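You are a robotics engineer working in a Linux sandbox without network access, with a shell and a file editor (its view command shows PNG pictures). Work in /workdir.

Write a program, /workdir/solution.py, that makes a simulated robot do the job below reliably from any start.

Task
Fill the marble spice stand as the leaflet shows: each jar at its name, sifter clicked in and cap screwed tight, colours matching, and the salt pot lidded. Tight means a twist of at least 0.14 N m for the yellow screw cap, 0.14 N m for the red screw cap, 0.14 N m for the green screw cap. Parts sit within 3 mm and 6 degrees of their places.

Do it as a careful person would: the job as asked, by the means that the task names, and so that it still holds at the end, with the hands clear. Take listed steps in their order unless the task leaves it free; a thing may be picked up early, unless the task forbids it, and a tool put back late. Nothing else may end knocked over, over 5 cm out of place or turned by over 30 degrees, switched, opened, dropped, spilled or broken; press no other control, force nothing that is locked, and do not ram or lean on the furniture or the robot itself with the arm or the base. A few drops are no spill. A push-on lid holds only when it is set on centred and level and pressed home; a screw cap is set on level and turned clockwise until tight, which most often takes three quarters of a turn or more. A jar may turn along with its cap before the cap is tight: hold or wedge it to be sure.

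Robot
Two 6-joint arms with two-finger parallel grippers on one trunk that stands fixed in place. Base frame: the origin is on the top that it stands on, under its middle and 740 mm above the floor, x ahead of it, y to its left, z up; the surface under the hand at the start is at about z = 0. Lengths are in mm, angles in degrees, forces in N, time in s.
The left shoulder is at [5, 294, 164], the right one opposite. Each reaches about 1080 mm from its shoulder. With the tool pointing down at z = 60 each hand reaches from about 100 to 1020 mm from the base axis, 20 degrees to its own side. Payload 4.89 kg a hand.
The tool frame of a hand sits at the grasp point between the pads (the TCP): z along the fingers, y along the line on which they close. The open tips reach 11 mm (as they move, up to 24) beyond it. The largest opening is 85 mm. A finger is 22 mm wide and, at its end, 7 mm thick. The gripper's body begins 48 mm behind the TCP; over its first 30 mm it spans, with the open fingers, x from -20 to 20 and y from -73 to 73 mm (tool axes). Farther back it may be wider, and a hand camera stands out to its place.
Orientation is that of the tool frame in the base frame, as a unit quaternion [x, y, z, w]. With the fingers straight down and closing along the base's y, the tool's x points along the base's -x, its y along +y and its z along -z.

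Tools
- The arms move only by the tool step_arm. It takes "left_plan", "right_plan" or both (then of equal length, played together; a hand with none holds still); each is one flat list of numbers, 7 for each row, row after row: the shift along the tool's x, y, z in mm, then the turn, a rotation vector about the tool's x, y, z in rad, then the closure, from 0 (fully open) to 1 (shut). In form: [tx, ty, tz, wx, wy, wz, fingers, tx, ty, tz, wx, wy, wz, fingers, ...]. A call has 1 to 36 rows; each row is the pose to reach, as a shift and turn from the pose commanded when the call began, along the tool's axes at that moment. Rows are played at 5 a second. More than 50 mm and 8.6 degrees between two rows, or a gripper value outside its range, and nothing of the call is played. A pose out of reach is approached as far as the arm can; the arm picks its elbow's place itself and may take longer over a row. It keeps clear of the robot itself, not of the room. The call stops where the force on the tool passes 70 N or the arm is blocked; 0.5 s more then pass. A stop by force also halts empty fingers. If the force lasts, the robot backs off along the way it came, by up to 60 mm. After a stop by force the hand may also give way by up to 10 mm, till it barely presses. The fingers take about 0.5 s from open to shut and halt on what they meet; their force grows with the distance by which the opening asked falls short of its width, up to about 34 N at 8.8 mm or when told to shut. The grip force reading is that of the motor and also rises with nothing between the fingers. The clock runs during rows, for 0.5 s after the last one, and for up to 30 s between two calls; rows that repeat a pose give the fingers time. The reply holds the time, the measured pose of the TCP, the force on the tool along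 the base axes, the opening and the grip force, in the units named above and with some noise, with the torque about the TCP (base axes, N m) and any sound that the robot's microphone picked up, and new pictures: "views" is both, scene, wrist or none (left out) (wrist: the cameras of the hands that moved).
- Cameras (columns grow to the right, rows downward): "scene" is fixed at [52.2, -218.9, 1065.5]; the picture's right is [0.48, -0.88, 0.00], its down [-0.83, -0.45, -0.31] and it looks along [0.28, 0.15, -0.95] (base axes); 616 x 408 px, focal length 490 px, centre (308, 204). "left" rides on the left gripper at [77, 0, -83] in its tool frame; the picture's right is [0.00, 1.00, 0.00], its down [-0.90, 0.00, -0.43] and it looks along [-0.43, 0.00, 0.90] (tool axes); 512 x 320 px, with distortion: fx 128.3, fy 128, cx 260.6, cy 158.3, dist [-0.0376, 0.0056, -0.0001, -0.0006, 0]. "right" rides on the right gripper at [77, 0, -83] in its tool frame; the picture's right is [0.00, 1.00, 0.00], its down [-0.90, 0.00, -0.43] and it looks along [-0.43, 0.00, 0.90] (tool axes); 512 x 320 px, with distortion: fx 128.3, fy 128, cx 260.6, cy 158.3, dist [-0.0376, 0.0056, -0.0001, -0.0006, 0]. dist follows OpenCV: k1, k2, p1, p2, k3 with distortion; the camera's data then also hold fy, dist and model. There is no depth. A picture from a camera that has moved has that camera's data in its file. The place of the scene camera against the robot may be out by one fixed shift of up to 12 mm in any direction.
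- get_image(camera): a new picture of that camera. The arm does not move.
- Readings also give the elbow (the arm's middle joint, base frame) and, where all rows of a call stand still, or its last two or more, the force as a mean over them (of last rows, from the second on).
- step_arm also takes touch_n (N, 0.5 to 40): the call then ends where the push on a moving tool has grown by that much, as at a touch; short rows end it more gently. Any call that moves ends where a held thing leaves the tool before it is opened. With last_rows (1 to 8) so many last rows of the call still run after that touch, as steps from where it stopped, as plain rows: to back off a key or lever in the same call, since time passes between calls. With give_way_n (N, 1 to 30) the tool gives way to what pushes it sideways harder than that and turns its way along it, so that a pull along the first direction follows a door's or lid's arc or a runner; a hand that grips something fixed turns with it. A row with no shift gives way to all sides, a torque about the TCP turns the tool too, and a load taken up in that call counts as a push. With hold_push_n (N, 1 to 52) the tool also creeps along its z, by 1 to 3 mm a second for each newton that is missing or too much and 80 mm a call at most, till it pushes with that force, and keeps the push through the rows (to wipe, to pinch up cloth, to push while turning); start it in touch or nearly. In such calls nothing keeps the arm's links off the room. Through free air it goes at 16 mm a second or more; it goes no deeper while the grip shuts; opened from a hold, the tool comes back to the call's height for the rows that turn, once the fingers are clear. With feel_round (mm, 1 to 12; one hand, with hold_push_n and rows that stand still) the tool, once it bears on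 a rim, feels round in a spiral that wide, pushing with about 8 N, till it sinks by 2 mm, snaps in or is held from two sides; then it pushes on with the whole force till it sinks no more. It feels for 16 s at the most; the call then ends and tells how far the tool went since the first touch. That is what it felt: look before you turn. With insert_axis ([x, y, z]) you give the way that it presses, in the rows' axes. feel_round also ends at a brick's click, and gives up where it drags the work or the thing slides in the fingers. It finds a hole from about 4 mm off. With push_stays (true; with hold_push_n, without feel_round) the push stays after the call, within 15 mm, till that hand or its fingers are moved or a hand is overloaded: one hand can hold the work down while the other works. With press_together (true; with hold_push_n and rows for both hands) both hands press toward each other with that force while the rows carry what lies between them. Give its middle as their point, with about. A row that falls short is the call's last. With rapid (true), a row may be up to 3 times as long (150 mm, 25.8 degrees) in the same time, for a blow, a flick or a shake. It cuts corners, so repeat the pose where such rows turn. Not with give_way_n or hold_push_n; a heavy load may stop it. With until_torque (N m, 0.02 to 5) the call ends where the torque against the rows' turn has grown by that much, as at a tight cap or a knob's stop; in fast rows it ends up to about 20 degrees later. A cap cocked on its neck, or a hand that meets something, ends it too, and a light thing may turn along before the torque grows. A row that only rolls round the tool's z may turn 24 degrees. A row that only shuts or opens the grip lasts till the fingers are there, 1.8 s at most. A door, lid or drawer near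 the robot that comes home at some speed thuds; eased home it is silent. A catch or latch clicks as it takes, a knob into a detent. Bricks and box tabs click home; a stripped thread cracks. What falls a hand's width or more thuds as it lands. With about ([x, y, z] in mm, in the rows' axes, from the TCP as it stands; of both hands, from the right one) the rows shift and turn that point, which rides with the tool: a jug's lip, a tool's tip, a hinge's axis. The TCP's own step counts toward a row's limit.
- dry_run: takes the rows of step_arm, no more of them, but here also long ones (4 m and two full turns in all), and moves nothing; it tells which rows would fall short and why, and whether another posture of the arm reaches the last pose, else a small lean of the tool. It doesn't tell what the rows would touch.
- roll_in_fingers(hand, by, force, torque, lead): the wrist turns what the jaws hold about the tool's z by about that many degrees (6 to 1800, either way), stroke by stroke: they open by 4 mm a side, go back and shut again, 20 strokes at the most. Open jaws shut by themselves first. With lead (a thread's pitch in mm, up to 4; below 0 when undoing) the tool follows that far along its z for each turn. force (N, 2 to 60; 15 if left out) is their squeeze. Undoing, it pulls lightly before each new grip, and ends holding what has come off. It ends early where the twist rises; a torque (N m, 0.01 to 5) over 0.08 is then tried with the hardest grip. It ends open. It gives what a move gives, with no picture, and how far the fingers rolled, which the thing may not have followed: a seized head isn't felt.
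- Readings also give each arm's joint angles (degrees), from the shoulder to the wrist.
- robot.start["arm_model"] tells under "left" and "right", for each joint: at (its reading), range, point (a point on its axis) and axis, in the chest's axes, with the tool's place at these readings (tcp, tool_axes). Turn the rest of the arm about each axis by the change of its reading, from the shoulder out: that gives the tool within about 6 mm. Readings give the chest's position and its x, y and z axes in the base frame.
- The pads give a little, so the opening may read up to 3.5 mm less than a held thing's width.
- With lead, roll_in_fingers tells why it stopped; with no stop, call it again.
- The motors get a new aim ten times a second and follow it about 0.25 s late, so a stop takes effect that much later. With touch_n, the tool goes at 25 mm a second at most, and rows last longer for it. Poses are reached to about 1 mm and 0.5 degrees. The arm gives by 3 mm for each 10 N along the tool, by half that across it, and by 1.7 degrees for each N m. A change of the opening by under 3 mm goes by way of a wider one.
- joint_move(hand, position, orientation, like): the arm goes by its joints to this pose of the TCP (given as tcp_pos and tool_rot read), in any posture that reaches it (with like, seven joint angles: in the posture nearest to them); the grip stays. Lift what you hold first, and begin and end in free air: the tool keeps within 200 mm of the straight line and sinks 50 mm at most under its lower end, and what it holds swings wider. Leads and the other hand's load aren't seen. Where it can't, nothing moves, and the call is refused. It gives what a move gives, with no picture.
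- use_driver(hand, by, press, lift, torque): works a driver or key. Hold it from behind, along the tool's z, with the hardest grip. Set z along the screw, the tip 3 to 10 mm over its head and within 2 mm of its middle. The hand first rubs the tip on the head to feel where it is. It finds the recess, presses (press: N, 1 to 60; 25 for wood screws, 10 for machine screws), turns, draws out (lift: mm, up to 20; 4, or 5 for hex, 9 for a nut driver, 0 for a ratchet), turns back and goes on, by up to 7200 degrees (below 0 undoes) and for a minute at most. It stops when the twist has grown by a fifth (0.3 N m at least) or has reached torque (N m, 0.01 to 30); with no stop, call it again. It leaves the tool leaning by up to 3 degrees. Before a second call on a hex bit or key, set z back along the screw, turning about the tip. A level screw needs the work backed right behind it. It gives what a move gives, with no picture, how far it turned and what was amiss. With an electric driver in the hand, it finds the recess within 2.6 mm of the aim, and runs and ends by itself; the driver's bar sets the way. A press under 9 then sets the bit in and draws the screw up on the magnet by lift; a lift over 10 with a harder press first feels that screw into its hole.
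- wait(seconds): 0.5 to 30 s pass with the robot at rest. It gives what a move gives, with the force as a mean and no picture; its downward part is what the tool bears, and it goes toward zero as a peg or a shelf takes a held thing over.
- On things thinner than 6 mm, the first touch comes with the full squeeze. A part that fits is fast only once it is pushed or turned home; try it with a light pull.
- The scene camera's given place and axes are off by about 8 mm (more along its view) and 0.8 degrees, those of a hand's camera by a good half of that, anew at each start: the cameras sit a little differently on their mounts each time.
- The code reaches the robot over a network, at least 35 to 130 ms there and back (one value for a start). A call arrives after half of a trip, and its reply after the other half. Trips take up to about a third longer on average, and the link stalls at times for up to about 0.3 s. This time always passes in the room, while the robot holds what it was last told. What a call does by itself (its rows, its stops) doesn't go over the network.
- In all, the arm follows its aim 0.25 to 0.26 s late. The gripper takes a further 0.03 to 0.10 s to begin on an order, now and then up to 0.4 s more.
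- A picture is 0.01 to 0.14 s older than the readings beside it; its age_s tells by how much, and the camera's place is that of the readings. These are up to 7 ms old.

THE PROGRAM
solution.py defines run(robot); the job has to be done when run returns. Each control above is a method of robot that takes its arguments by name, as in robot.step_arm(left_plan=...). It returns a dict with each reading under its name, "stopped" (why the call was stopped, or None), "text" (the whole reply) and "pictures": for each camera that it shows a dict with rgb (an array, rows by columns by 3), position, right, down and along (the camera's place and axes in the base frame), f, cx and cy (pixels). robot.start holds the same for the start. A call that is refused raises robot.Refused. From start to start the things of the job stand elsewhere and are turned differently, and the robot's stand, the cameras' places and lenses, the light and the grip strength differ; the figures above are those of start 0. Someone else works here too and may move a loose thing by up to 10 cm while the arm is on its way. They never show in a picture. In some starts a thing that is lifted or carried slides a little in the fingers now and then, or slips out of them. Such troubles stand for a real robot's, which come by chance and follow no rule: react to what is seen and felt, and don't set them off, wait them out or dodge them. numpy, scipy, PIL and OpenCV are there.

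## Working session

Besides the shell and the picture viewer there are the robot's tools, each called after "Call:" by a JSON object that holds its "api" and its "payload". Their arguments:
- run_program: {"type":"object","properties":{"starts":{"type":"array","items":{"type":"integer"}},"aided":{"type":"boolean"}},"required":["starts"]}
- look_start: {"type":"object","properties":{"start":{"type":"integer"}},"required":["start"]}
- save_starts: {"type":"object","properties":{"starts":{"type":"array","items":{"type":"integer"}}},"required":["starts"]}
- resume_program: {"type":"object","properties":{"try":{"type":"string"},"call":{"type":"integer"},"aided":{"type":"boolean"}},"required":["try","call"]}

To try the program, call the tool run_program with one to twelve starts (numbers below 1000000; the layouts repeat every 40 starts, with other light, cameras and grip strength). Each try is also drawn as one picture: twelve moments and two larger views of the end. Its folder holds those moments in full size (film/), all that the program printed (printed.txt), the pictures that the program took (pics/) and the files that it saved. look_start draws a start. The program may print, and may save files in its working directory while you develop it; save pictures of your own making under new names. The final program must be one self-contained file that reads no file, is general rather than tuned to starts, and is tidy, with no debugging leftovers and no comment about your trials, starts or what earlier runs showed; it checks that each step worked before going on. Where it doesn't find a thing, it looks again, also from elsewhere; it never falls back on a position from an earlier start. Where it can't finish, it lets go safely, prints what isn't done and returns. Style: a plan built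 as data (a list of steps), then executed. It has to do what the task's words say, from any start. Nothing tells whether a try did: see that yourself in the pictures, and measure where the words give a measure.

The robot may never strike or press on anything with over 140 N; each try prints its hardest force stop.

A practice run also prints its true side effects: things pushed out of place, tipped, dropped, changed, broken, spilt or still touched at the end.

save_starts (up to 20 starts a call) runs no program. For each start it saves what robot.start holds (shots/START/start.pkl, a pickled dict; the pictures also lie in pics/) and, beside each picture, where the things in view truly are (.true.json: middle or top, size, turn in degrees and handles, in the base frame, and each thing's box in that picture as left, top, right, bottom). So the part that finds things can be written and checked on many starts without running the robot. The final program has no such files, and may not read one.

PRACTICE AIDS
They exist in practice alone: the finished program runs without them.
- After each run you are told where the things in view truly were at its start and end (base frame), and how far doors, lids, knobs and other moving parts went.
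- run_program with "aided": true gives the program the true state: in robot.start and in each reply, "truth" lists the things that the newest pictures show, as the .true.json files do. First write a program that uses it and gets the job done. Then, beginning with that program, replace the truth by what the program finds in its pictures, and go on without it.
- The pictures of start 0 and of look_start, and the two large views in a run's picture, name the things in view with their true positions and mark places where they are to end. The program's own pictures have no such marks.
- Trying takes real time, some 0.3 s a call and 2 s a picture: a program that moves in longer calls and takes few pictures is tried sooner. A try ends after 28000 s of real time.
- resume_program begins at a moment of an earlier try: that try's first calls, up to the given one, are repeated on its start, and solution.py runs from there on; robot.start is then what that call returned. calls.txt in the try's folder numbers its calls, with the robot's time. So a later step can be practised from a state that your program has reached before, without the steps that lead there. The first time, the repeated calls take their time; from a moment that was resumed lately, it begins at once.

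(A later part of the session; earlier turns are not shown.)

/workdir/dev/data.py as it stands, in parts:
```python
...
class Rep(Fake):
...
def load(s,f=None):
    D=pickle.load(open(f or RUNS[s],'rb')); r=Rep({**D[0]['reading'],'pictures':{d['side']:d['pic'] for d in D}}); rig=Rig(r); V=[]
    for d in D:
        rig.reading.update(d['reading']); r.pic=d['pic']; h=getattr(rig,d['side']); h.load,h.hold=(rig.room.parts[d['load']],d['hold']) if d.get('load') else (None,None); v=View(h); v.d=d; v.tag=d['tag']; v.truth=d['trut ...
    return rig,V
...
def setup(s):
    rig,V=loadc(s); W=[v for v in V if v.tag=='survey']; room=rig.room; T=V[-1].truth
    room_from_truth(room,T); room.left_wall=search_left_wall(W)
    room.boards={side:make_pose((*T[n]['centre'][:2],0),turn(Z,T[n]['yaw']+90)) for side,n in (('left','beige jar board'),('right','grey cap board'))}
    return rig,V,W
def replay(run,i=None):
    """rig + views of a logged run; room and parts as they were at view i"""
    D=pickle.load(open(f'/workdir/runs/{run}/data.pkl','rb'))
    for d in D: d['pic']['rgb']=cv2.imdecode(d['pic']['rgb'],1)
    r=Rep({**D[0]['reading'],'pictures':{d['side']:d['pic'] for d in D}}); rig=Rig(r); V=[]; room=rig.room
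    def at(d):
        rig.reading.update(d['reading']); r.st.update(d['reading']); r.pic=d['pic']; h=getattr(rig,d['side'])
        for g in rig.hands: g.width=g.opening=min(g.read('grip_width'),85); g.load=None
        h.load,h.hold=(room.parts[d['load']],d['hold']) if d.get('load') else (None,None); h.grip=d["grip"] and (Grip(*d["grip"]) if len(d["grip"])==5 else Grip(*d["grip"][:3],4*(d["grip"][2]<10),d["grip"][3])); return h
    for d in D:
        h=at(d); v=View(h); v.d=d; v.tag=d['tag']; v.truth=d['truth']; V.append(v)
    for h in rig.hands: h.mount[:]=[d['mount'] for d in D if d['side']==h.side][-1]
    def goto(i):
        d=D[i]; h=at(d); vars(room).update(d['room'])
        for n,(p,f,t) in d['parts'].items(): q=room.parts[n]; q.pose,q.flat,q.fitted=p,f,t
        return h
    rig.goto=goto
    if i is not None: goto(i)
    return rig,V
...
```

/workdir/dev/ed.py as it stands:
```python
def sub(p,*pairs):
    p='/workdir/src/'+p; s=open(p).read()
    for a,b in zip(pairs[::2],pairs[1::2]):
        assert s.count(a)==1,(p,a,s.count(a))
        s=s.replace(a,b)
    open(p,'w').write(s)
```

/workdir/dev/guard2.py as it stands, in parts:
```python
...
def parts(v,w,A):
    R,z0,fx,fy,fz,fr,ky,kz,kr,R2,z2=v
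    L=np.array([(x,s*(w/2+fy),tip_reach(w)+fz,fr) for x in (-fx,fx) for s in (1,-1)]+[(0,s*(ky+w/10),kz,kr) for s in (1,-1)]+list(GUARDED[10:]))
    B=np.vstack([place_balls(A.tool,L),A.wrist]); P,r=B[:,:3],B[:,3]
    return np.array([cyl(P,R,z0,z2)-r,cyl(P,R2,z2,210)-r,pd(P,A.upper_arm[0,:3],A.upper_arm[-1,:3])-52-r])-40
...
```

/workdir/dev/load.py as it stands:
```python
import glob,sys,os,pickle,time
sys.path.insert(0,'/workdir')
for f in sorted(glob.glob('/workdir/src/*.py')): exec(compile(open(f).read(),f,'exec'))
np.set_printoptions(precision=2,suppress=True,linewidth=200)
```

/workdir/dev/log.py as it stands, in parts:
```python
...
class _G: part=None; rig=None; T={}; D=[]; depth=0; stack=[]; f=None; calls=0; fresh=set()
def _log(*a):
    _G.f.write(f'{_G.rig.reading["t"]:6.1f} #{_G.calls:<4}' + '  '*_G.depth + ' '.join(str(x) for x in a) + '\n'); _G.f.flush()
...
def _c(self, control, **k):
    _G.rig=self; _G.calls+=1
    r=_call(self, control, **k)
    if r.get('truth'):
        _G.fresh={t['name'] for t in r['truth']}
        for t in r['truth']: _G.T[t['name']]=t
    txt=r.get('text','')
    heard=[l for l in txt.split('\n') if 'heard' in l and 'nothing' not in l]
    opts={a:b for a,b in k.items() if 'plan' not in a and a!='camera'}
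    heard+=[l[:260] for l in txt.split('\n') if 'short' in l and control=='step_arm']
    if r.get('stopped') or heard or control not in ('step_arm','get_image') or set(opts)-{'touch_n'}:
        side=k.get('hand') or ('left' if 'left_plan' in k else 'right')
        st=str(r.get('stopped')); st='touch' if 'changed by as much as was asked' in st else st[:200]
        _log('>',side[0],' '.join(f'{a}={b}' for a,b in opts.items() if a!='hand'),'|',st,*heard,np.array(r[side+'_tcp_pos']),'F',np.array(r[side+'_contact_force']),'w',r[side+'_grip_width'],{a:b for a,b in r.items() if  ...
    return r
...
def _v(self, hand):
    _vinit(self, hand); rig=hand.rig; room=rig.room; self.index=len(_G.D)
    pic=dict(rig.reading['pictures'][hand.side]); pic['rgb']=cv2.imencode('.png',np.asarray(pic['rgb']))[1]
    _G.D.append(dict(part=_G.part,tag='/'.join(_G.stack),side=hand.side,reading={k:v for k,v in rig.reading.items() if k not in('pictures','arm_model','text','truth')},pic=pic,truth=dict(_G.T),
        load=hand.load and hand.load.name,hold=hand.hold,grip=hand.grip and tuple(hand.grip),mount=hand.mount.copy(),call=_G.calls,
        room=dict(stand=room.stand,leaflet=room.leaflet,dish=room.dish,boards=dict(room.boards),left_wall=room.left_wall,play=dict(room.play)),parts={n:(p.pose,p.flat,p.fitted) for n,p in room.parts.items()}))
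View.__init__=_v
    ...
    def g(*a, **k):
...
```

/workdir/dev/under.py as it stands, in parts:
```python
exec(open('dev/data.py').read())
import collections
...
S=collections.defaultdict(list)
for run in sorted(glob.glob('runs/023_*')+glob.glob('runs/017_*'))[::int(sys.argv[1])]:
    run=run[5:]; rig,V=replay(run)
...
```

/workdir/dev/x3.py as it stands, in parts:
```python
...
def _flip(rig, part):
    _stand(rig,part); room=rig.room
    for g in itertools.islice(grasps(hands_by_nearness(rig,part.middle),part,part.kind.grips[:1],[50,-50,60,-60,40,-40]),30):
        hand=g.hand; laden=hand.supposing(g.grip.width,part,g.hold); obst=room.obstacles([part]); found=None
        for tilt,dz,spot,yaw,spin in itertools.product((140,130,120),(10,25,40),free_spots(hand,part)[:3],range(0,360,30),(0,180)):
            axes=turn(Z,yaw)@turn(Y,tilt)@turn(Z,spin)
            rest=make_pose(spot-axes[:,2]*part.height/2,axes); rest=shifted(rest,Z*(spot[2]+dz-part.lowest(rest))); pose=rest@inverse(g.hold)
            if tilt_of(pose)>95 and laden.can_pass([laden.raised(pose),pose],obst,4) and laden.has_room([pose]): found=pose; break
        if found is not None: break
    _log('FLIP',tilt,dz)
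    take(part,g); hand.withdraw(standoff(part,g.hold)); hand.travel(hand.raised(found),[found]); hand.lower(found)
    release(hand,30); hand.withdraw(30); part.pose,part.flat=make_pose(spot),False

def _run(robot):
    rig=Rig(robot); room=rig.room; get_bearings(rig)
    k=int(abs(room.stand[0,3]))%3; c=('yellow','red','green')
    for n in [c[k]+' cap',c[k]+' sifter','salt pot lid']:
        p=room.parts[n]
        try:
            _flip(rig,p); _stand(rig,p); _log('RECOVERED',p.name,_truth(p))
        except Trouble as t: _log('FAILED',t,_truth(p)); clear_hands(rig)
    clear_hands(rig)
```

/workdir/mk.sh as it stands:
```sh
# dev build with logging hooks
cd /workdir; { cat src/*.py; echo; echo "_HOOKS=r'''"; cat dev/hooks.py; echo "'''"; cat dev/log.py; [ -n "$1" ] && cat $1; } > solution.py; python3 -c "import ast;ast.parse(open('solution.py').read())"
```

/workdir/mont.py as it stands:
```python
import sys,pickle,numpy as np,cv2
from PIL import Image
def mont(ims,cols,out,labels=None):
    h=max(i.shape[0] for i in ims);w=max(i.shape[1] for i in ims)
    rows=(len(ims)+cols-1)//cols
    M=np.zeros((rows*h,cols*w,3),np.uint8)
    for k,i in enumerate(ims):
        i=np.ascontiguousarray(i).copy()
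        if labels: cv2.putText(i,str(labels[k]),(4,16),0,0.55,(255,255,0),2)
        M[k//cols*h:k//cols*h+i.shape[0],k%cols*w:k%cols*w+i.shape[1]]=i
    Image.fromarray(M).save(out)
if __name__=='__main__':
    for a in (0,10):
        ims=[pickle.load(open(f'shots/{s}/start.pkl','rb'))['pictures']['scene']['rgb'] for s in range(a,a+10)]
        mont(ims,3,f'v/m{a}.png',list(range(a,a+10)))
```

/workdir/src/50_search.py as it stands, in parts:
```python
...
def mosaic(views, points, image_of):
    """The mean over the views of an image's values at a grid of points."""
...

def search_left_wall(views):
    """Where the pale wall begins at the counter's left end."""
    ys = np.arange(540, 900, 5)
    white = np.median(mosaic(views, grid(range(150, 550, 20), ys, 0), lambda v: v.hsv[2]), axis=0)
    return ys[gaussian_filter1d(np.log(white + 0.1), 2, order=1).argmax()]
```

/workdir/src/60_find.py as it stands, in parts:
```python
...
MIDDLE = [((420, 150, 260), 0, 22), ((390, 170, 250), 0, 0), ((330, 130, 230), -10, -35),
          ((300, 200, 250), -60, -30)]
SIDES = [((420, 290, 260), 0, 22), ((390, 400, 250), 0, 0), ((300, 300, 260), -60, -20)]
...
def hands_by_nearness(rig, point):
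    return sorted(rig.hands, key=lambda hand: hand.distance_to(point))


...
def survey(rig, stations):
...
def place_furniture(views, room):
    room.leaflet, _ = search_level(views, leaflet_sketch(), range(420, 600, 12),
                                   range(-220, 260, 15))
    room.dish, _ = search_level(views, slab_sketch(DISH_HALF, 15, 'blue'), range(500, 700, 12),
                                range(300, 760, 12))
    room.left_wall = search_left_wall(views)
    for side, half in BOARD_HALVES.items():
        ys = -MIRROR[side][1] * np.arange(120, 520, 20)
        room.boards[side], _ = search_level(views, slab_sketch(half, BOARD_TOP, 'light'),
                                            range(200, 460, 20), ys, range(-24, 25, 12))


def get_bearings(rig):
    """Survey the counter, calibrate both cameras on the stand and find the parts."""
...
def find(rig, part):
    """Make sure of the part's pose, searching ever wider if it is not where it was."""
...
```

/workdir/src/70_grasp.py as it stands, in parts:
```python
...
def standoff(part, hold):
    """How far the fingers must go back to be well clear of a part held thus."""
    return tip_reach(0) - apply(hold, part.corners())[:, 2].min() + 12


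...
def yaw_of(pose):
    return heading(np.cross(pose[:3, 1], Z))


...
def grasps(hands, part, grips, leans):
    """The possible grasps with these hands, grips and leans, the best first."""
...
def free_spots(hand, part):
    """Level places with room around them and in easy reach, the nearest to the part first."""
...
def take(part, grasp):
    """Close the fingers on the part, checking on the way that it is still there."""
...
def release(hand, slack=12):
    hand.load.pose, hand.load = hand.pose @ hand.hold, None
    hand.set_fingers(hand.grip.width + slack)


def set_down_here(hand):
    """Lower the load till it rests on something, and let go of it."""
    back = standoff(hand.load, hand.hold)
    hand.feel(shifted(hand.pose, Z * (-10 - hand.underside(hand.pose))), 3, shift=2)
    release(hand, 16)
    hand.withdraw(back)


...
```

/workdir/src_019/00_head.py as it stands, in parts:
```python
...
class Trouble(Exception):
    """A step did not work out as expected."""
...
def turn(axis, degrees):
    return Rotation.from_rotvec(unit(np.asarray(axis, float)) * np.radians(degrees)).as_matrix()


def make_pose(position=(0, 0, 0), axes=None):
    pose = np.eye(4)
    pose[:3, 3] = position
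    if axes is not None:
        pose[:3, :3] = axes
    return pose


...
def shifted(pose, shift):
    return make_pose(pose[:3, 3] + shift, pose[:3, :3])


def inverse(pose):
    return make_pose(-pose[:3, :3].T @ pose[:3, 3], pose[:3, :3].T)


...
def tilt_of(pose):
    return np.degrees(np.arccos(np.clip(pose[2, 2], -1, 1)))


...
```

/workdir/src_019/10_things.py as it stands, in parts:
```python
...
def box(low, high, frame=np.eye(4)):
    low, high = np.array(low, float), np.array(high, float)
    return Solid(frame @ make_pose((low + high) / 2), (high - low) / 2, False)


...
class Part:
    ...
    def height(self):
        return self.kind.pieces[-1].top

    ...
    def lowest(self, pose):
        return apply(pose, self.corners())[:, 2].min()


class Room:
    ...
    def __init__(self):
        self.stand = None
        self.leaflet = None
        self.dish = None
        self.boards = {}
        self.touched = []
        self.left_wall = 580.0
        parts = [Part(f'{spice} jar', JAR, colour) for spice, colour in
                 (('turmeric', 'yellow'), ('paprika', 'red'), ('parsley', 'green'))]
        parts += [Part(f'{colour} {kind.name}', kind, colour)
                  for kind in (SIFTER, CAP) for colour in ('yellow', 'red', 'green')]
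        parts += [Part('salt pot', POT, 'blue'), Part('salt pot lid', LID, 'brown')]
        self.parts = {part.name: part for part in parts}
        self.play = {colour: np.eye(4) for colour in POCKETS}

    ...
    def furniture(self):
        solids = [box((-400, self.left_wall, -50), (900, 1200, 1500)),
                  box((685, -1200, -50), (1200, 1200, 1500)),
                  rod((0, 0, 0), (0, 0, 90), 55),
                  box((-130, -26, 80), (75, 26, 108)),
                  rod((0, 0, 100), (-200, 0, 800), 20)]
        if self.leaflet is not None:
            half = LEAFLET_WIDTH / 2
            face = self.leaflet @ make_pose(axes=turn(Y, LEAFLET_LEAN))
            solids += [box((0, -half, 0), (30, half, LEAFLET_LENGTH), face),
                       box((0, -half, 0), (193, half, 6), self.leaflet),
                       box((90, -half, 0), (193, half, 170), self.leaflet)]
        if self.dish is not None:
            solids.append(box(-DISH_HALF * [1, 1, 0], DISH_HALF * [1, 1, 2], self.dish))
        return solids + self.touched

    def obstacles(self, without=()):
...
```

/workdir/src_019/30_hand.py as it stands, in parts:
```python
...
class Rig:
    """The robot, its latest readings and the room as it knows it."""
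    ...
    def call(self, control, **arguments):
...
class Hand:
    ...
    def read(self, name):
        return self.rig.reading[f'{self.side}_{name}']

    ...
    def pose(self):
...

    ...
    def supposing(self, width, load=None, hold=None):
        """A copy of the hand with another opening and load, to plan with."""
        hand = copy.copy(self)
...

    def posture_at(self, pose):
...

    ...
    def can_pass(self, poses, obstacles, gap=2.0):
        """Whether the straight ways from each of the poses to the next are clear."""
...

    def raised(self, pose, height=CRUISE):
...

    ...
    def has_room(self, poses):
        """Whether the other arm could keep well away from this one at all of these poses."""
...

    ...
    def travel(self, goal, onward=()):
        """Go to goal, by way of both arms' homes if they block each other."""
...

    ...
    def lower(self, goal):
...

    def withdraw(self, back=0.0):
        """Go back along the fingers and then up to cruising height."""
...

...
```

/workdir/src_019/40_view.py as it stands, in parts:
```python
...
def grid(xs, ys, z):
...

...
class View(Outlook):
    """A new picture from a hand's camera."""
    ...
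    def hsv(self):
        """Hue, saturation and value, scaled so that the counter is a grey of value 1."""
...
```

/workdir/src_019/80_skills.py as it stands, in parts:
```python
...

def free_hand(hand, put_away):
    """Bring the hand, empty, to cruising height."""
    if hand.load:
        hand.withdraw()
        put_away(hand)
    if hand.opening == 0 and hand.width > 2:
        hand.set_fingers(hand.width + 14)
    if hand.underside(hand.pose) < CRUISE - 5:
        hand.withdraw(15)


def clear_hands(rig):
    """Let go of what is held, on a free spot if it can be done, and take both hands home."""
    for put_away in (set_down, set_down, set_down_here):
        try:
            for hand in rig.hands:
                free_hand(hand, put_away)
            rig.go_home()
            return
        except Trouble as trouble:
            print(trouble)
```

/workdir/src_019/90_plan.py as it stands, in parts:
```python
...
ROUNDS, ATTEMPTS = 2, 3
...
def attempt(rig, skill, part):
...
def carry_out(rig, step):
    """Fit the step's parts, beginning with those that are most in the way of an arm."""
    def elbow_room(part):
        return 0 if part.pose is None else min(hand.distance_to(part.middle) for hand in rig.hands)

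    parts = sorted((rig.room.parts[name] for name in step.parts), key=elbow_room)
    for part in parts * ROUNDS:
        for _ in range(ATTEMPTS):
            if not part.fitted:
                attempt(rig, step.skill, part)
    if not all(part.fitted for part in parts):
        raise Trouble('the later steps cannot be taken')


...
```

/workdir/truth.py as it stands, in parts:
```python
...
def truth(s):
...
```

View /workdir/v/wall.png

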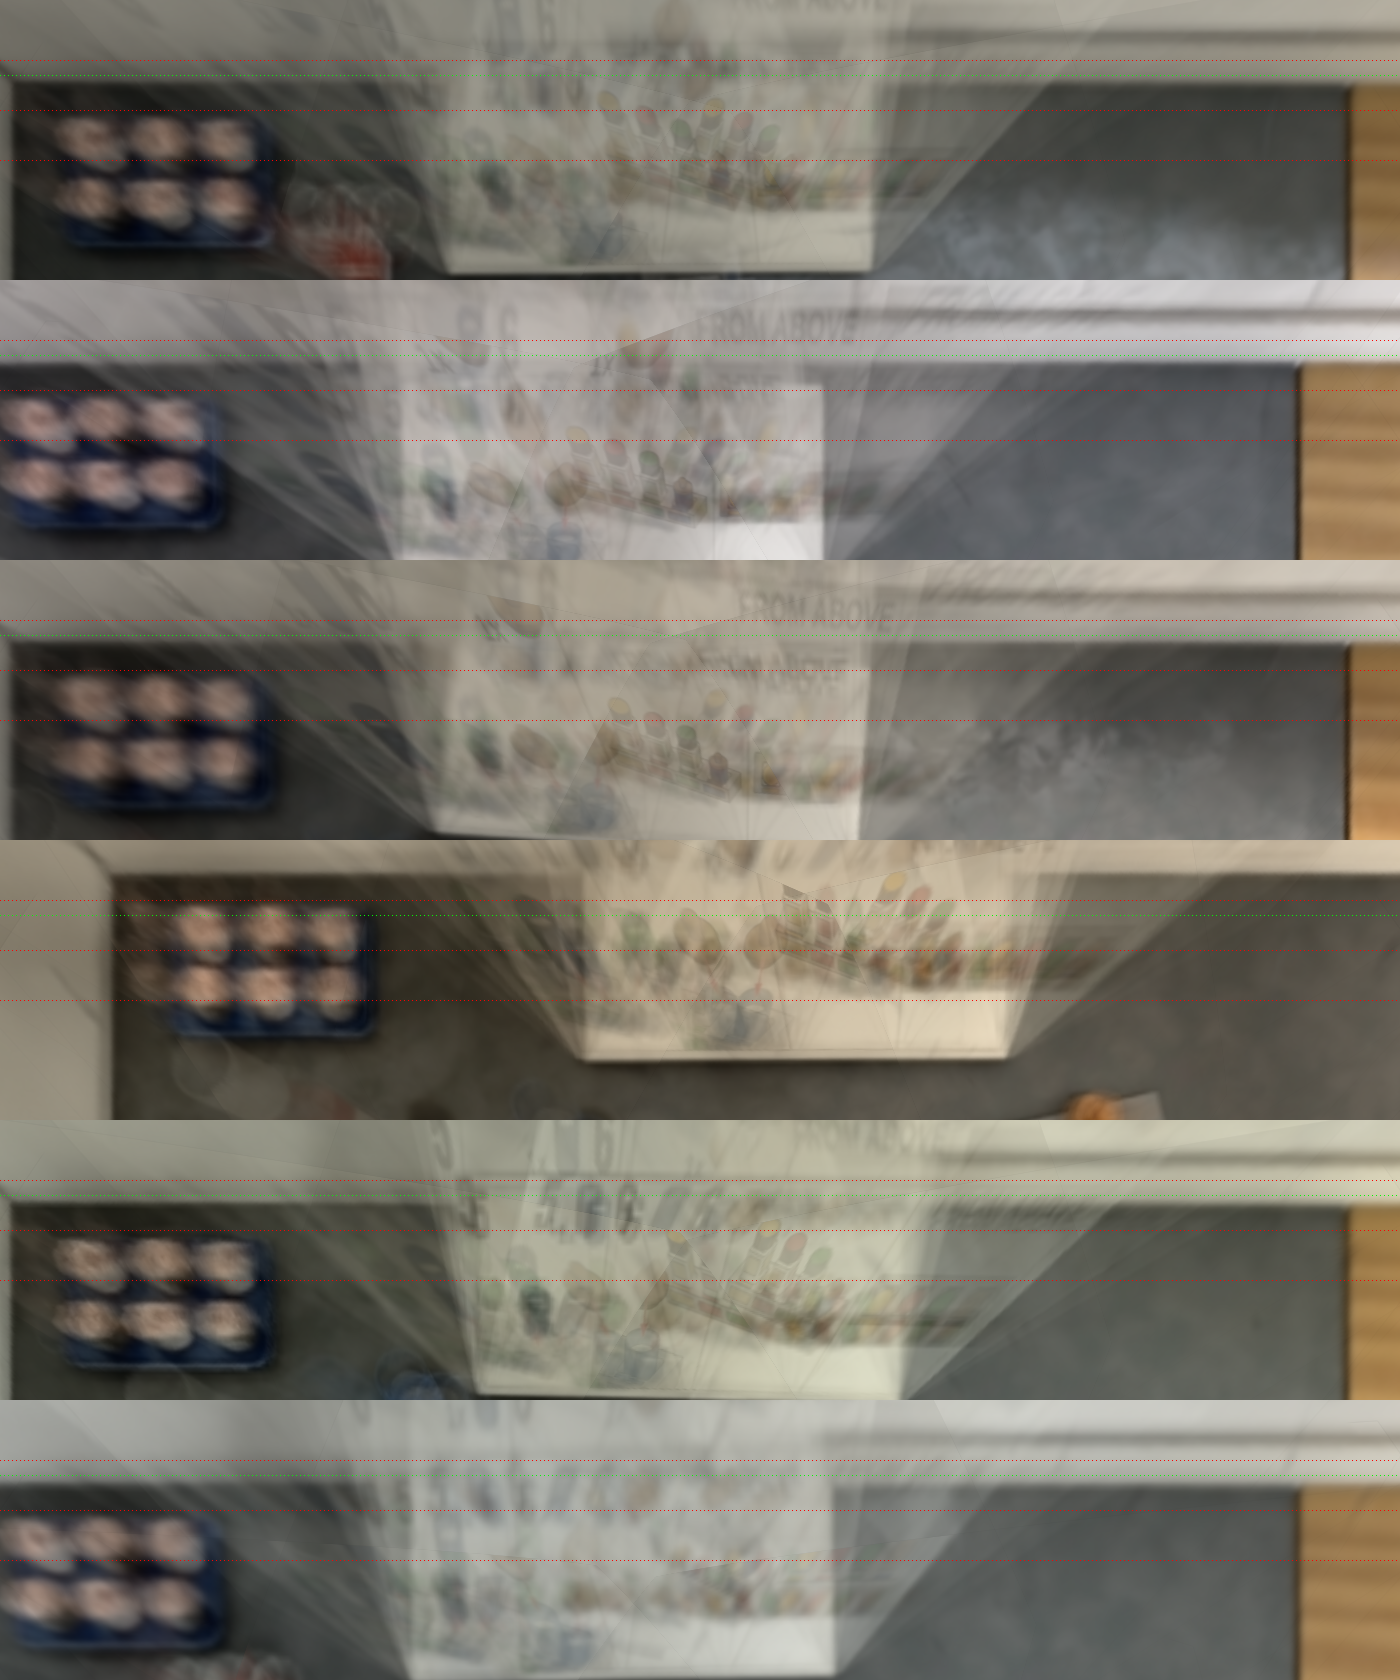

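```bash
cd /workdir; cat dev/ed.py; python3 - <<'EOF'
exec(open('dev/ed.py').read())
sub('50_search.py','''def search_left_wall(views):
    """Where the pale wall begins at the counter's left end."""
    ys = np.arange(540, 900, 5)
    white = np.median(mosaic(views, grid(range(150, 550, 20), ys, 0), lambda v: v.hsv[2]), axis=0)
    return ys[gaussian_filter1d(np.log(white + 0.1), 2, order=1).argmax()]
''','''def search_wall(views, axis, along, beside):
    """Where a pale wall begins on the way along an axis (0 or 1) over a strip of the counter."""
    points = grid(beside, along, 0) if axis else grid(along, beside, 0)
    white = np.median(mosaic(views, points, lambda view: view.hsv[2]), axis=1 - axis)
    return along[gaussian_filter1d(np.log(white + 0.1), 2, order=1).argmax()]
''')
sub('60_find.py','''    room.left_wall = search_left_wall(views)
''','''    room.back_wall = search_wall(views, 0, range(620, 800, 4), range(-580, -330, 15))
    room.left_wall = search_wall(views, 1, range(540, 900, 5), range(150, 550, 20))
''')
sub('10_things.py','''        self.left_wall = 580.0
''','''        self.back_wall, self.left_wall = 670.0, 580.0
''','''box((685, -1200, -50), (1200, 1200, 1500))''','''box((self.back_wall, -1200, -50), (1200, 1200, 1500))''')
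EOF
sed -i 's/search_left_wall(W)/search_wall(W,1,range(540,900,5),range(150,550,20))/' dev/data.py; grep -n "search_left_wall\|left_wall" dev/*.py | cut -c1-160
sed -i 's/left_wall=room.left_wall,/left_wall=room.left_wall,back_wall=room.back_wall,/' dev/log.py
python3 - <<'EOF'
s=open('/workdir/dev/log.py').read()
s=s.replace("    opts={a:b for a,b in k.items()","    heard+=['LEANT '+a for a in r if 'leant' in a]\n    opts={a:b for a,b in k.items()")
open('/workdir/dev/log.py','w').write(s)
EOF
cat > /tmp/w.py <<'EOF'
exec(open('dev/data.py').read())
for run in sorted(glob.glob('runs/023_*')+glob.glob('runs/017_*')+glob.glob('runs/016_*')):
    run=run[5:]
    D=pickle.load(open(f'/workdir/runs/{run}/data.pkl','rb'))[:24]; pickle.dump(D,open('/workdir/runs/tmp/data.pkl','wb'))
    rig,V=replay('tmp'); W=[v for v in V if v.tag.startswith('get_b')]
    st=min([t['centre'][0] for v in V for t in v.truth.values() if t['name']=='whiting dish'] or [0])
    f=lambda W: search_wall(W, 0, range(620, 800, 4), range(-580, -330, 15))
    b=f(W)
    for h in rig.hands: h.mount[:]=0
    print(run,st+106,f(W[:8]),b,end=' | ')
EOF
mkdir -p runs/tmp; python3 /tmp/w.py; rm -r runs/tmp
```

```text
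def sub(p,*pairs):
    p='/workdir/src/'+p; s=open(p).read()
    for a,b in zip(pairs[::2],pairs[1::2]):
        assert s.count(a)==1,(p,a,s.count(a))
        s=s.replace(a,b)
    open(p,'w').write(s)
dev/data.py:28:    room_from_truth(room,T); room.left_wall=search_wall(W,1,range(540,900,5),range(150,550,20))
dev/feas.py:16:    room.dish=make_pose((616,y,0)); room.left_wall=y+165
dev/log.py:42:        room=dict(stand=room.stand,leaflet=room.leaflet,dish=room.dish,boards=dict(room.boards),left_wall=room.left_wall,play=dict(room.play)),par
016_start1 726.0 720 724 | 016_start10 726.0 728 728 | 016_start11 106 676 676 | 016_start12 106 732 728 | 016_start14 106 720 728 | 016_start2 106 728 728 | 016_start3 726.0 636 728 | 016_start5 726.0 716 724 | 016_start6 106 716 728 | 016_start7 106 724 720 | 016_start8 676.0 676 676 | 016_start9 106 732 732 | 017_start1 726.0 716 724 | 017_start11 106 676 676 | 017_start13 106 720 720 | 017_start15 676.0 672 676 | 017_start16 106 716 720 | 017_start21 726.0 716 720 | 017_start22 726.0 716 720 | 017_start26 726.0 716 716 | 017_start3 726.0 636 728 | 017_start35 726.0 716 712 | 017_start37 106 724 728 | 017_start38 106 676 672 | 023_start17 106 724 728 | 023_start18 106 676 728 | 023_start19 106 692 680 | 023_start20 676.0 668 676 | 023_start23 726.0 660 728 | 023_start24 106 672 676 | 023_start25 106 680 676 | 023_start27 106 724 724 | 023_start28 106 676 728 | 023_start29 726.0 724 728 | 023_start30 106 728 728 | 023_start31 106 724 724 | 
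```

```bash
cd /workdir; python3 - <<'EOF'
s=open('dev/x3.py').read()
s=s.replace("    take(part,g); hand.withdraw(standoff(part,g.hold)); hand.travel(hand.raised(found),[found]); hand.lower(found)\n    release(hand,30); hand.withdraw(30);",
"""    def b(tag):
        View(hand.other); View(hand); rig.call('get_image',camera='scene'); _log('BOARD',tag,_G.T['grey cap board']['centre'],'grey cap board' in _G.fresh,_G.T['green screw cap']['centre'],hand.pose[:3,3],yaw_of(hand.pose),tilt_of(hand.pose))
    take(part,g); b('took'); hand.withdraw(standoff(part,g.hold)); b('withdrawn'); hand.travel(hand.raised(found),[found]); b('over'); hand.lower(found); b('low')
    release(hand,30); b('released'); hand.withdraw(30); b('away');""")
s=s.replace("for n in [c[k]+' cap',c[k]+' sifter','salt pot lid']:","for n in ['salt pot lid']:")
open('/tmp/x4.py','w').write(s)
EOF
sh mk.sh /tmp/x4.py
```

```text
(no output)
```

Call:
{"api": "run_program", "payload": {"starts": [13], "aided": true}}

```text
start 13: the program ran to its end; ended at 144 s after 67 calls; force stops 0; side effects: sr lid is still touched; picture: runs/030_start13/film.png
truly, at the start (base frame, mm): marble spice stand middle [350.0, -24.0, 20.0], turned 92.0 degrees; square turmeric jar middle [127.0, 167.0, 44.0], turned 87.0 degrees; square paprika jar middle [374.0, 366.0, 49.0], turned -41.0 degrees; square parsley jar middle [217.0, 437.0, 44.0], turned -16.0 degrees; salt pot middle [370.0, 201.0, 36.0], turned -160.0 degrees; salt pot lid middle [447.0, -277.0, 22.0], turned 99.0 degrees; yellow sifter middle [189.0, -361.0, 5.0], turned 165.0 degrees; yellow screw cap middle [367.0, -394.0, 18.0], turned -13.0 degrees; red sifter middle [253.0, -414.0, 13.0], turned 62.0 degrees;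 red screw cap middle [323.0, -249.0, 18.0], turned -114.0 degrees; green sifter middle [213.0, -158.0, 5.0], turned 45.0 degrees; green screw cap middle [348.0, -325.0, 18.0], turned -94.0 degrees; spice stand leaflet middle [610.0, -8.0, 133.0], turned -93.0 degrees; beige jar board middle [340.0, 252.0, 4.0], turned -90.0 degrees; whiting steak middle [592.0, 409.0, 17.0], turned -84.0 degrees; whiting steak middle [648.0, 411.0, 17.0], turned 98.0 degrees
truly, at the end (base frame, mm): marble spice stand middle [350.0, -24.0, 20.0], turned 92.0 degrees; square turmeric jar middle [127.0, 167.0, 44.0], turned 87.0 degrees; square paprika jar middle [374.0, 366.0, 49.0], turned -41.0 degrees; square parsley jar middle [217.0, 437.0, 44.0], turned -16.0 degrees; salt pot middle [370.0, 201.0, 36.0], turned -160.0 degrees; salt pot lid middle [463.0, -292.0, 136.0], turned 99.0 degrees; yellow sifter middle [189.0, -361.0, 5.0], turned 165.0 degrees; yellow screw cap middle [367.0, -394.0, 18.0], turned -13.0 degrees; red sifter middle [253.0, -414.0, 13.0], turned 62.0 degrees; red screw cap middle [323.0, -249.0, 18.0], turned -114.0 degrees; green sifter middle [213.0, -158.0, 5.0], turned 45.0 degrees; green screw cap middle [348.0, -325.0, 18.0], turned -94.0 degrees; grey cap board middle [340.0, -323.0, 4.0], turned -90.0 degrees; beige jar board middle [340.0, 252.0, 4.0], turned -90.0 degrees; spice stand leaflet middle [610.0, -8.0, 133.0], turned -93.0 degrees; whiting steak middle [592.0, 409.0, 17.0], turned -84.0 degrees
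Traceback (most recent call last):
  File "solution.py", line 2165, in run
    try: _run(robot)
         ~~~~^^^^^^^
  File "solution.py", line 2204, in _run
    _flip(rig,p); _stand(rig,p); _log('RECOVERED',p.name,_truth(p))
    ~~~~~^^^^^^^
  File "solution.py", line 2195, in _flip
    take(part,g); b('took'); hand.withdraw(standoff(part,g.hold)); b('withdrawn'); hand.travel(hand.raised(found),[found]); b('over'); hand.lower(found); b('low')
                                                                                               ~~~~~~~~~~~^^^^^^^
  File "solution.py", line 556, in raised
    return shifted(pose, Z * max(height - self.underside(pose), 0))
                                          ~~~~~~~~~~~~~~^^^^^^
  File "solution.py", line 535, in underside
    low = (place_balls(pose, finger_balls(self.width)) @ [0, 0, 1, -1]).min()
           ~~~~~~~~~~~^^^^^^^^^^^^^^^^^^^^^^^^^^^^^^^^
  File "solution.py", line 374, in place_balls
    return np.c_[apply(pose, balls[:, :3]), balls[:, 3]]
                 ~~~~~^^^^^^^^^^^^^^^^^^^^
  File "solution.py", line 55, in apply
    return np.asarray(points, float) @ pose[:3, :3].T + pose[:3, 3]
                                       ~~~~^^^^^^^^
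TypeError: 'NoneType' object is not subscriptable
```

```bash
cd /workdir; grep -v "^    " runs/030_start13/log.txt | cut -c1-250
```

```text
  79.1 #46  get_bearings v19 stand err [-0.1  0.3] -0.3
 115.4 #52  inspect v22 True [ 447.  -276.9   22. ] flat True err [-0.   0.1 -0. ] tilt 0.0/0
 115.4 #52  NOW salt pot lid true [447.0, -277.0, 22.0] tilt 0
 115.4 #52  FLIP 120 40
 115.4 #52  take right grip 18 open 42 lean 50 tooltilt 50 yaw -45
 135.6 #56    track_part v23 salt pot lid agreed 0.98 moved [ 0.7 -0.5 -0. ] err [ 0.6 -0.4 -0. ] tilt 0.0/0
 141.2 #60  take v23 done w 17.5
 141.2 #63  BOARD took [340.0, -323.0, 4.0] True [348.0, -325.0, 18.0] [ 455.9 -284.9   46.1] -45.160584648901676 129.80044199006824
 143.2 #67  BOARD withdrawn [340.0, -323.0, 4.0] True [348.0, -325.0, 18.0] [ 470.9 -300.2  160.7] -45.024874393802435 129.82674764586588
Traceback (most recent call last):
  File "solution.py", line 2165, in run
  File "solution.py", line 2204, in _run
  File "solution.py", line 2195, in _flip
  File "solution.py", line 556, in raised
  File "solution.py", line 535, in underside
  File "solution.py", line 374, in place_balls
  File "solution.py", line 55, in apply
TypeError: 'NoneType' object is not subscriptable
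 143.2 #67  END cpu 70 views 28
```

```bash
cd /workdir; cat > /tmp/w.py <<'EOF'
exec(open('dev/data.py').read())
rig,V=replay('029_start13',63); room=rig.room; room.back_wall=685; part=room.parts['salt pot lid']; part.tried=[]
rig.goto(63); print(V[63].tool.round(2))
for g in itertools.islice(grasps(hands_by_nearness(rig,part.middle),part,part.kind.grips[:1],[50,-50,60,-60,40,-40]),30):
        hand=g.hand; laden=hand.supposing(g.grip.width,part,g.hold); obst=room.obstacles([part]); found=None
        for tilt,dz,spot,yaw,spin in itertools.product((140,130,120),(10,25,40),free_spots(hand,part)[:3],range(0,360,30),(0,180)):
            axes=turn(Z,yaw)@turn(Y,tilt)@turn(Z,spin)
            rest=make_pose(spot-axes[:,2]*part.height/2,axes); rest=shifted(rest,Z*(spot[2]+dz-part.lowest(rest))); pose=rest@inverse(g.hold)
            if tilt_of(pose)>95 and laden.can_pass([laden.raised(pose),pose],obst,4) and laden.has_room([pose]): found=pose; break
        if found is not None: break
np.set_printoptions(precision=2,suppress=True)
print(g.pose,found); p=laden.posture_at(found); print(p.joints,p.palm,p.wrist)
EOF
python3 /tmp/w.py; sed -n 212,222p runs/029_start13/calls.txt
```

```text
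[[  -0.74    0.24    0.62  421.  ]
 [   0.18    0.97   -0.16 -270.  ]
 [  -0.64   -0.     -0.77   68.8 ]
 [   0.      0.      0.      1.  ]]
[[  -0.74    0.24    0.62  438.59]
 [   0.19    0.97   -0.16 -274.75]
 [  -0.64    0.     -0.77   47.55]
 [   0.      0.      0.      1.  ]] [[  -0.09    0.87   -0.49  413.13]
 [   0.15    0.5     0.85 -282.73]
 [   0.98    0.     -0.17   62.29]
 [   0.      0.      0.      1.  ]]
[-24.63  31.06 115.2   68.47  55.25   7.03] [[ 446.61 -340.73   74.09   20.  ]
 [ 462.37 -368.02   79.65   44.  ]
 [ 479.6  -397.87   85.73   42.  ]
 [ 468.47 -378.6    39.16   15.  ]
 [ 461.27 -366.12  138.16   10.  ]
 [ 453.28 -352.28  159.71   20.  ]
 [ 443.87 -291.99   66.41   14.  ]
 [ 467.39 -328.73   74.09   20.  ]
 [ 483.2  -310.51   72.7    20.  ]
 [ 405.77 -313.99   66.41   14.  ]
 [ 425.82 -352.73   74.09   20.  ]
 [ 402.14 -357.31   72.7    20.  ]] [[ 451.81 -613.94  202.05   40.  ]
 [ 466.4  -582.13  202.05   40.  ]
 [ 480.98 -550.31  202.05   40.  ]
 [ 495.57 -518.5   202.05   40.  ]
 [ 510.16 -486.68  202.05   40.  ]
 [ 511.15 -479.44  211.82   40.  ]
 [ 516.92 -482.08  182.5    40.  ]
 [ 522.68 -484.72  153.18   40.  ]
 [ 528.45 -487.37  123.86   40.  ]
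 [ 534.21 -490.01   94.53   40.  ]
 [ 542.14 -506.19  107.78   40.  ]
 [ 527.36 -480.6   102.57   40.  ]
 [ 512.59 -455.01   97.36   40.  ]
 [ 497.82 -429.43   92.15   40.  ]]
212 423.5 s step_arm
213 424.5 s step_arm
214 425.9 s step_arm
215 427.7 s step_arm
216 432.6 s step_arm
217 436.4 s step_arm
218 437.7 s step_arm
219 439.5 s step_arm
220 443.9 s step_arm
221 444.0 s get_image
222 446.1 s step_arm
```

```bash
cd /workdir; cat > /tmp/x4.py <<'EOF'


def _run(robot):
    rig=Rig(robot); room=rig.room; get_bearings(rig); part=room.parts['salt pot lid']; find(rig,part)
    g=min(grasps([rig.right],part,part.kind.grips[:1],[40,-40]),key=lambda g:np.linalg.norm(g.pose[:3,2]-(.62,-.16,-.77))+np.linalg.norm(g.pose[:3,0]-(-.74,.19,-.64))); hand=g.hand
    def b(tag):
        View(hand); rig.call('get_image',camera='scene'); _log('BOARD',tag,_G.T['grey cap board']['centre'],'grey cap board' in _G.fresh,_G.T['salt pot lid']['centre'],_G.T['salt pot lid']['tilt'],hand.pose[:3,3],hand.read('contact_force'))
    take(part,g); b('took'); hand.withdraw(standoff(part,g.hold)); b('withdrawn')
    found=make_pose((413.1,-282.7,62.3),Rotation.from_matrix([[-.09,.87,-.49],[.15,.5,.85],[.98,0,-.17]]).as_matrix())
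    hand.travel(hand.raised(found),[found]); b('over'); hand.lower(found); b('low')
    release(hand,30); b('released'); hand.withdraw(30); b('away'); part.pose=make_pose((400,-260,8)); find(rig,part); b('found')
EOF
sh mk.sh /tmp/x4.py
```

```text
(no output)
```

Call:
{"api": "run_program", "payload": {"starts": [13], "aided": true}}

```text
start 13: the program ran to its end; ended at 164 s after 92 calls; force stops 0; side effects: none; picture: runs/031_start13/film.png
truly, at the start (base frame, mm): marble spice stand middle [350.0, -24.0, 20.0], turned 92.0 degrees; square turmeric jar middle [127.0, 167.0, 44.0], turned 87.0 degrees; square paprika jar middle [374.0, 366.0, 49.0], turned -41.0 degrees; square parsley jar middle [217.0, 437.0, 44.0], turned -16.0 degrees; salt pot middle [370.0, 201.0, 36.0], turned -160.0 degrees; salt pot lid middle [447.0, -277.0, 22.0], turned 99.0 degrees; yellow sifter middle [189.0, -361.0, 5.0], turned 165.0 degrees; yellow screw cap middle [367.0, -394.0, 18.0], turned -13.0 degrees; red sifter middle [253.0, -414.0, 13.0], turned 62.0 degrees; red screw cap middle [323.0, -249.0, 18.0], turned -114.0 degrees; green sifter middle [213.0, -158.0, 5.0], turned 45.0 degrees; green screw cap middle [348.0, -325.0, 18.0], turned -94.0 degrees; spice stand leaflet middle [610.0, -8.0, 133.0], turned -93.0 degrees; beige jar board middle [340.0, 252.0, 4.0], turned -90.0 degrees; whiting steak middle [592.0, 409.0, 17.0], turned -84.0 degrees; whiting steak middle [648.0, 411.0, 17.0], turned 98.0 degrees
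truly, at the end (base frame, mm): marble spice stand middle [350.0, -24.0, 20.0], turned 92.0 degrees; square turmeric jar middle [127.0, 167.0, 44.0], turned 87.0 degrees; square paprika jar middle [374.0, 366.0, 49.0], turned -41.0 degrees; square parsley jar middle [217.0, 437.0, 44.0], turned -16.0 degrees; salt pot middle [370.0, 201.0, 36.0], turned -160.0 degrees; salt pot lid middle [380.0, -200.0, 18.0], turned 45.0 degrees; yellow sifter middle [189.0, -361.0, 5.0], turned 165.0 degrees; yellow screw cap middle [367.0, -394.0, 18.0], turned -13.0 degrees; red sifter middle [253.0, -414.0, 13.0], turned 62.0 degrees; red screw cap middle [323.0, -249.0, 18.0], turned -115.0 degrees; green sifter middle [213.0, -158.0, 5.0], turned 45.0 degrees; green screw cap middle [348.0, -325.0, 18.0], turned -94.0 degrees; grey cap board middle [340.0, -323.0, 4.0], turned -90.0 degrees; beige jar board middle [340.0, 252.0, 4.0], turned -90.0 degrees; spice stand leaflet middle [610.0, -8.0, 133.0], turned -93.0 degrees; whiting steak middle [592.0, 409.0, 17.0], turned -84.0 degrees
```

```bash
cd /workdir; grep -v "^      " runs/031_start13/log.txt | cut -c1-250
```

```text
  78.7 #46  get_bearings v19 stand err [-0.1  0.2] -0.3
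 115.0 #52  inspect v22 True [ 446.7 -277.    22. ] flat True err [-0.3 -0.   0. ] tilt 0.0/0
 115.0 #52  take right grip 18 open 42 lean 40 tooltilt 40 yaw -12
 126.0 #56    track_part v23 salt pot lid agreed 0.70 moved [ 1.7 -0.1 -0. ] err [ 1.4 -0.2 -0. ] tilt 0.0/0
 132.4 #61  take v23 done w 17.5
 132.4 #63  BOARD took [340.0, -323.0, 4.0] True [447.0, -277.0, 22.0] 0 [ 440.7 -275.5   47.8] [0.0, -0.1, 1.5]
 134.4 #66  BOARD withdrawn [340.0, -323.0, 4.0] True [429.0, -273.0, 136.0] 0 [ 422.8 -272.   161.8] [-0.4, 0.1, 0.8]
 139.9 #69  BOARD over [340.0, -323.0, 4.0] True [401.0, -261.0, 143.0] 120 [ 414.5 -282.8  135.6] [0.6, -0.3, 0.3]
 143.8 #72  BOARD low [340.0, -323.0, 4.0] True [400.0, -261.0, 69.0] 120 [ 413.3 -283.2   62.5] [0.6, -0.3, 0.0]
 145.4 #73  release v27 [ 413.2 -283.2   62.4]
 145.4 #75  BOARD released [340.0, -323.0, 4.0] True [380.0, -200.0, 18.0] 19 [ 413.2 -283.2   62.4] [-0.2, 1.4, -0.4]
 147.3 #78  BOARD away [340.0, -323.0, 4.0] True [380.0, -200.0, 18.0] 19 [ 426.6 -307.9  136.3] [0.3, -0.6, -0.1]
 156.0 #84  inspect v32 False [ 380.  -200.2   16.7] flat False err [-0.  -0.2 -1.3] tilt 18.7/19
 162.6 #90  inspect v35 True [ 379.9 -200.2   16.4] flat False err [-0.1 -0.2 -1.6] tilt 20.0/19
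 162.6 #92  BOARD found [340.0, -323.0, 4.0] True [380.0, -200.0, 18.0] 19 [ 376.1 -201.3  142.7] [-0.4, -1.0, 0.3]
 162.6 #92  END cpu 62 views 37
```

```bash
cd /workdir; cat > dev/boards.py <<'EOF'
import pickle,glob,sys
import numpy as np
for f in sorted(sum((glob.glob(f'runs/{p}/data.pkl') for p in sys.argv[1:]),[])):
    D=pickle.load(open(f,'rb')); last={}
    for i,d in enumerate(D):
        for n in ('grey cap board','beige jar board','marble spice stand','spice stand leaflet','whiting dish'):
            t=d['truth'].get(n)
            if t:
                c=np.array([*t['centre'][:2],t['yaw']])
                if n in last and np.abs(c-last[n]).max()>1.5: print(f[5:-9],i,d['call'],d.get('part'),d['tag'],n,c-last[n])
                last[n]=c
EOF
python3 dev/boards.py '015_*' '016_*' '017_*' '018_*' '023_*' '029_*'
```

```text
016_start2 83 355 None carry_out/set_on/look_at_seat grey cap board [-1. -9.  0.]
016_start5 43 163 None carry_out/set_on/set_down grey cap board [2. 0. 0.]
018_start85 29 82 None inspect grey cap board [2. 0. 0.]
029_start0 31 95 None set_down grey cap board [-1. -6. -2.]
029_start13 64 221 None inspect grey cap board [-26.   8.   2.]
```

```bash
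cd /workdir; python3 - <<'EOF'
exec(open('dev/ed.py').read())
sub('80_skills.py','''def free_hand(hand, put_away):
    """Bring the hand, empty, to cruising height."""
''','''def free_hand(hand, put_away, back):
    """Bring the hand, empty, to cruising height."""
''','''        hand.withdraw(15)
''','''        hand.withdraw(back)
''','''    for put_away in (set_down, set_down, set_down_here):
''','''    for put_away, back in ((set_down, 15), (set_down, 0), (set_down_here, 0)):
''','''free_hand(hand, put_away)
''','''free_hand(hand, put_away, back)
''')
sub('90_plan.py','''    for part in parts * ROUNDS:
        for _ in range(ATTEMPTS):
            if not part.fitted:
                attempt(rig, step.skill, part)
    if not all(part.fitted for part in parts):
        raise Trouble('the later steps cannot be taken')
''','''    for _ in range(ROUNDS):
        for part, _ in itertools.product(parts, range(ATTEMPTS)):
            if not part.fitted:
                attempt(rig, step.skill, part)
        if all(part.fitted for part in parts):
            return
        place_furniture(survey(rig, MIDDLE + SIDES), rig.room)
    raise Trouble('the later steps cannot be taken')
''')
EOF
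sh mk.sh
```

```text
(no output)
```

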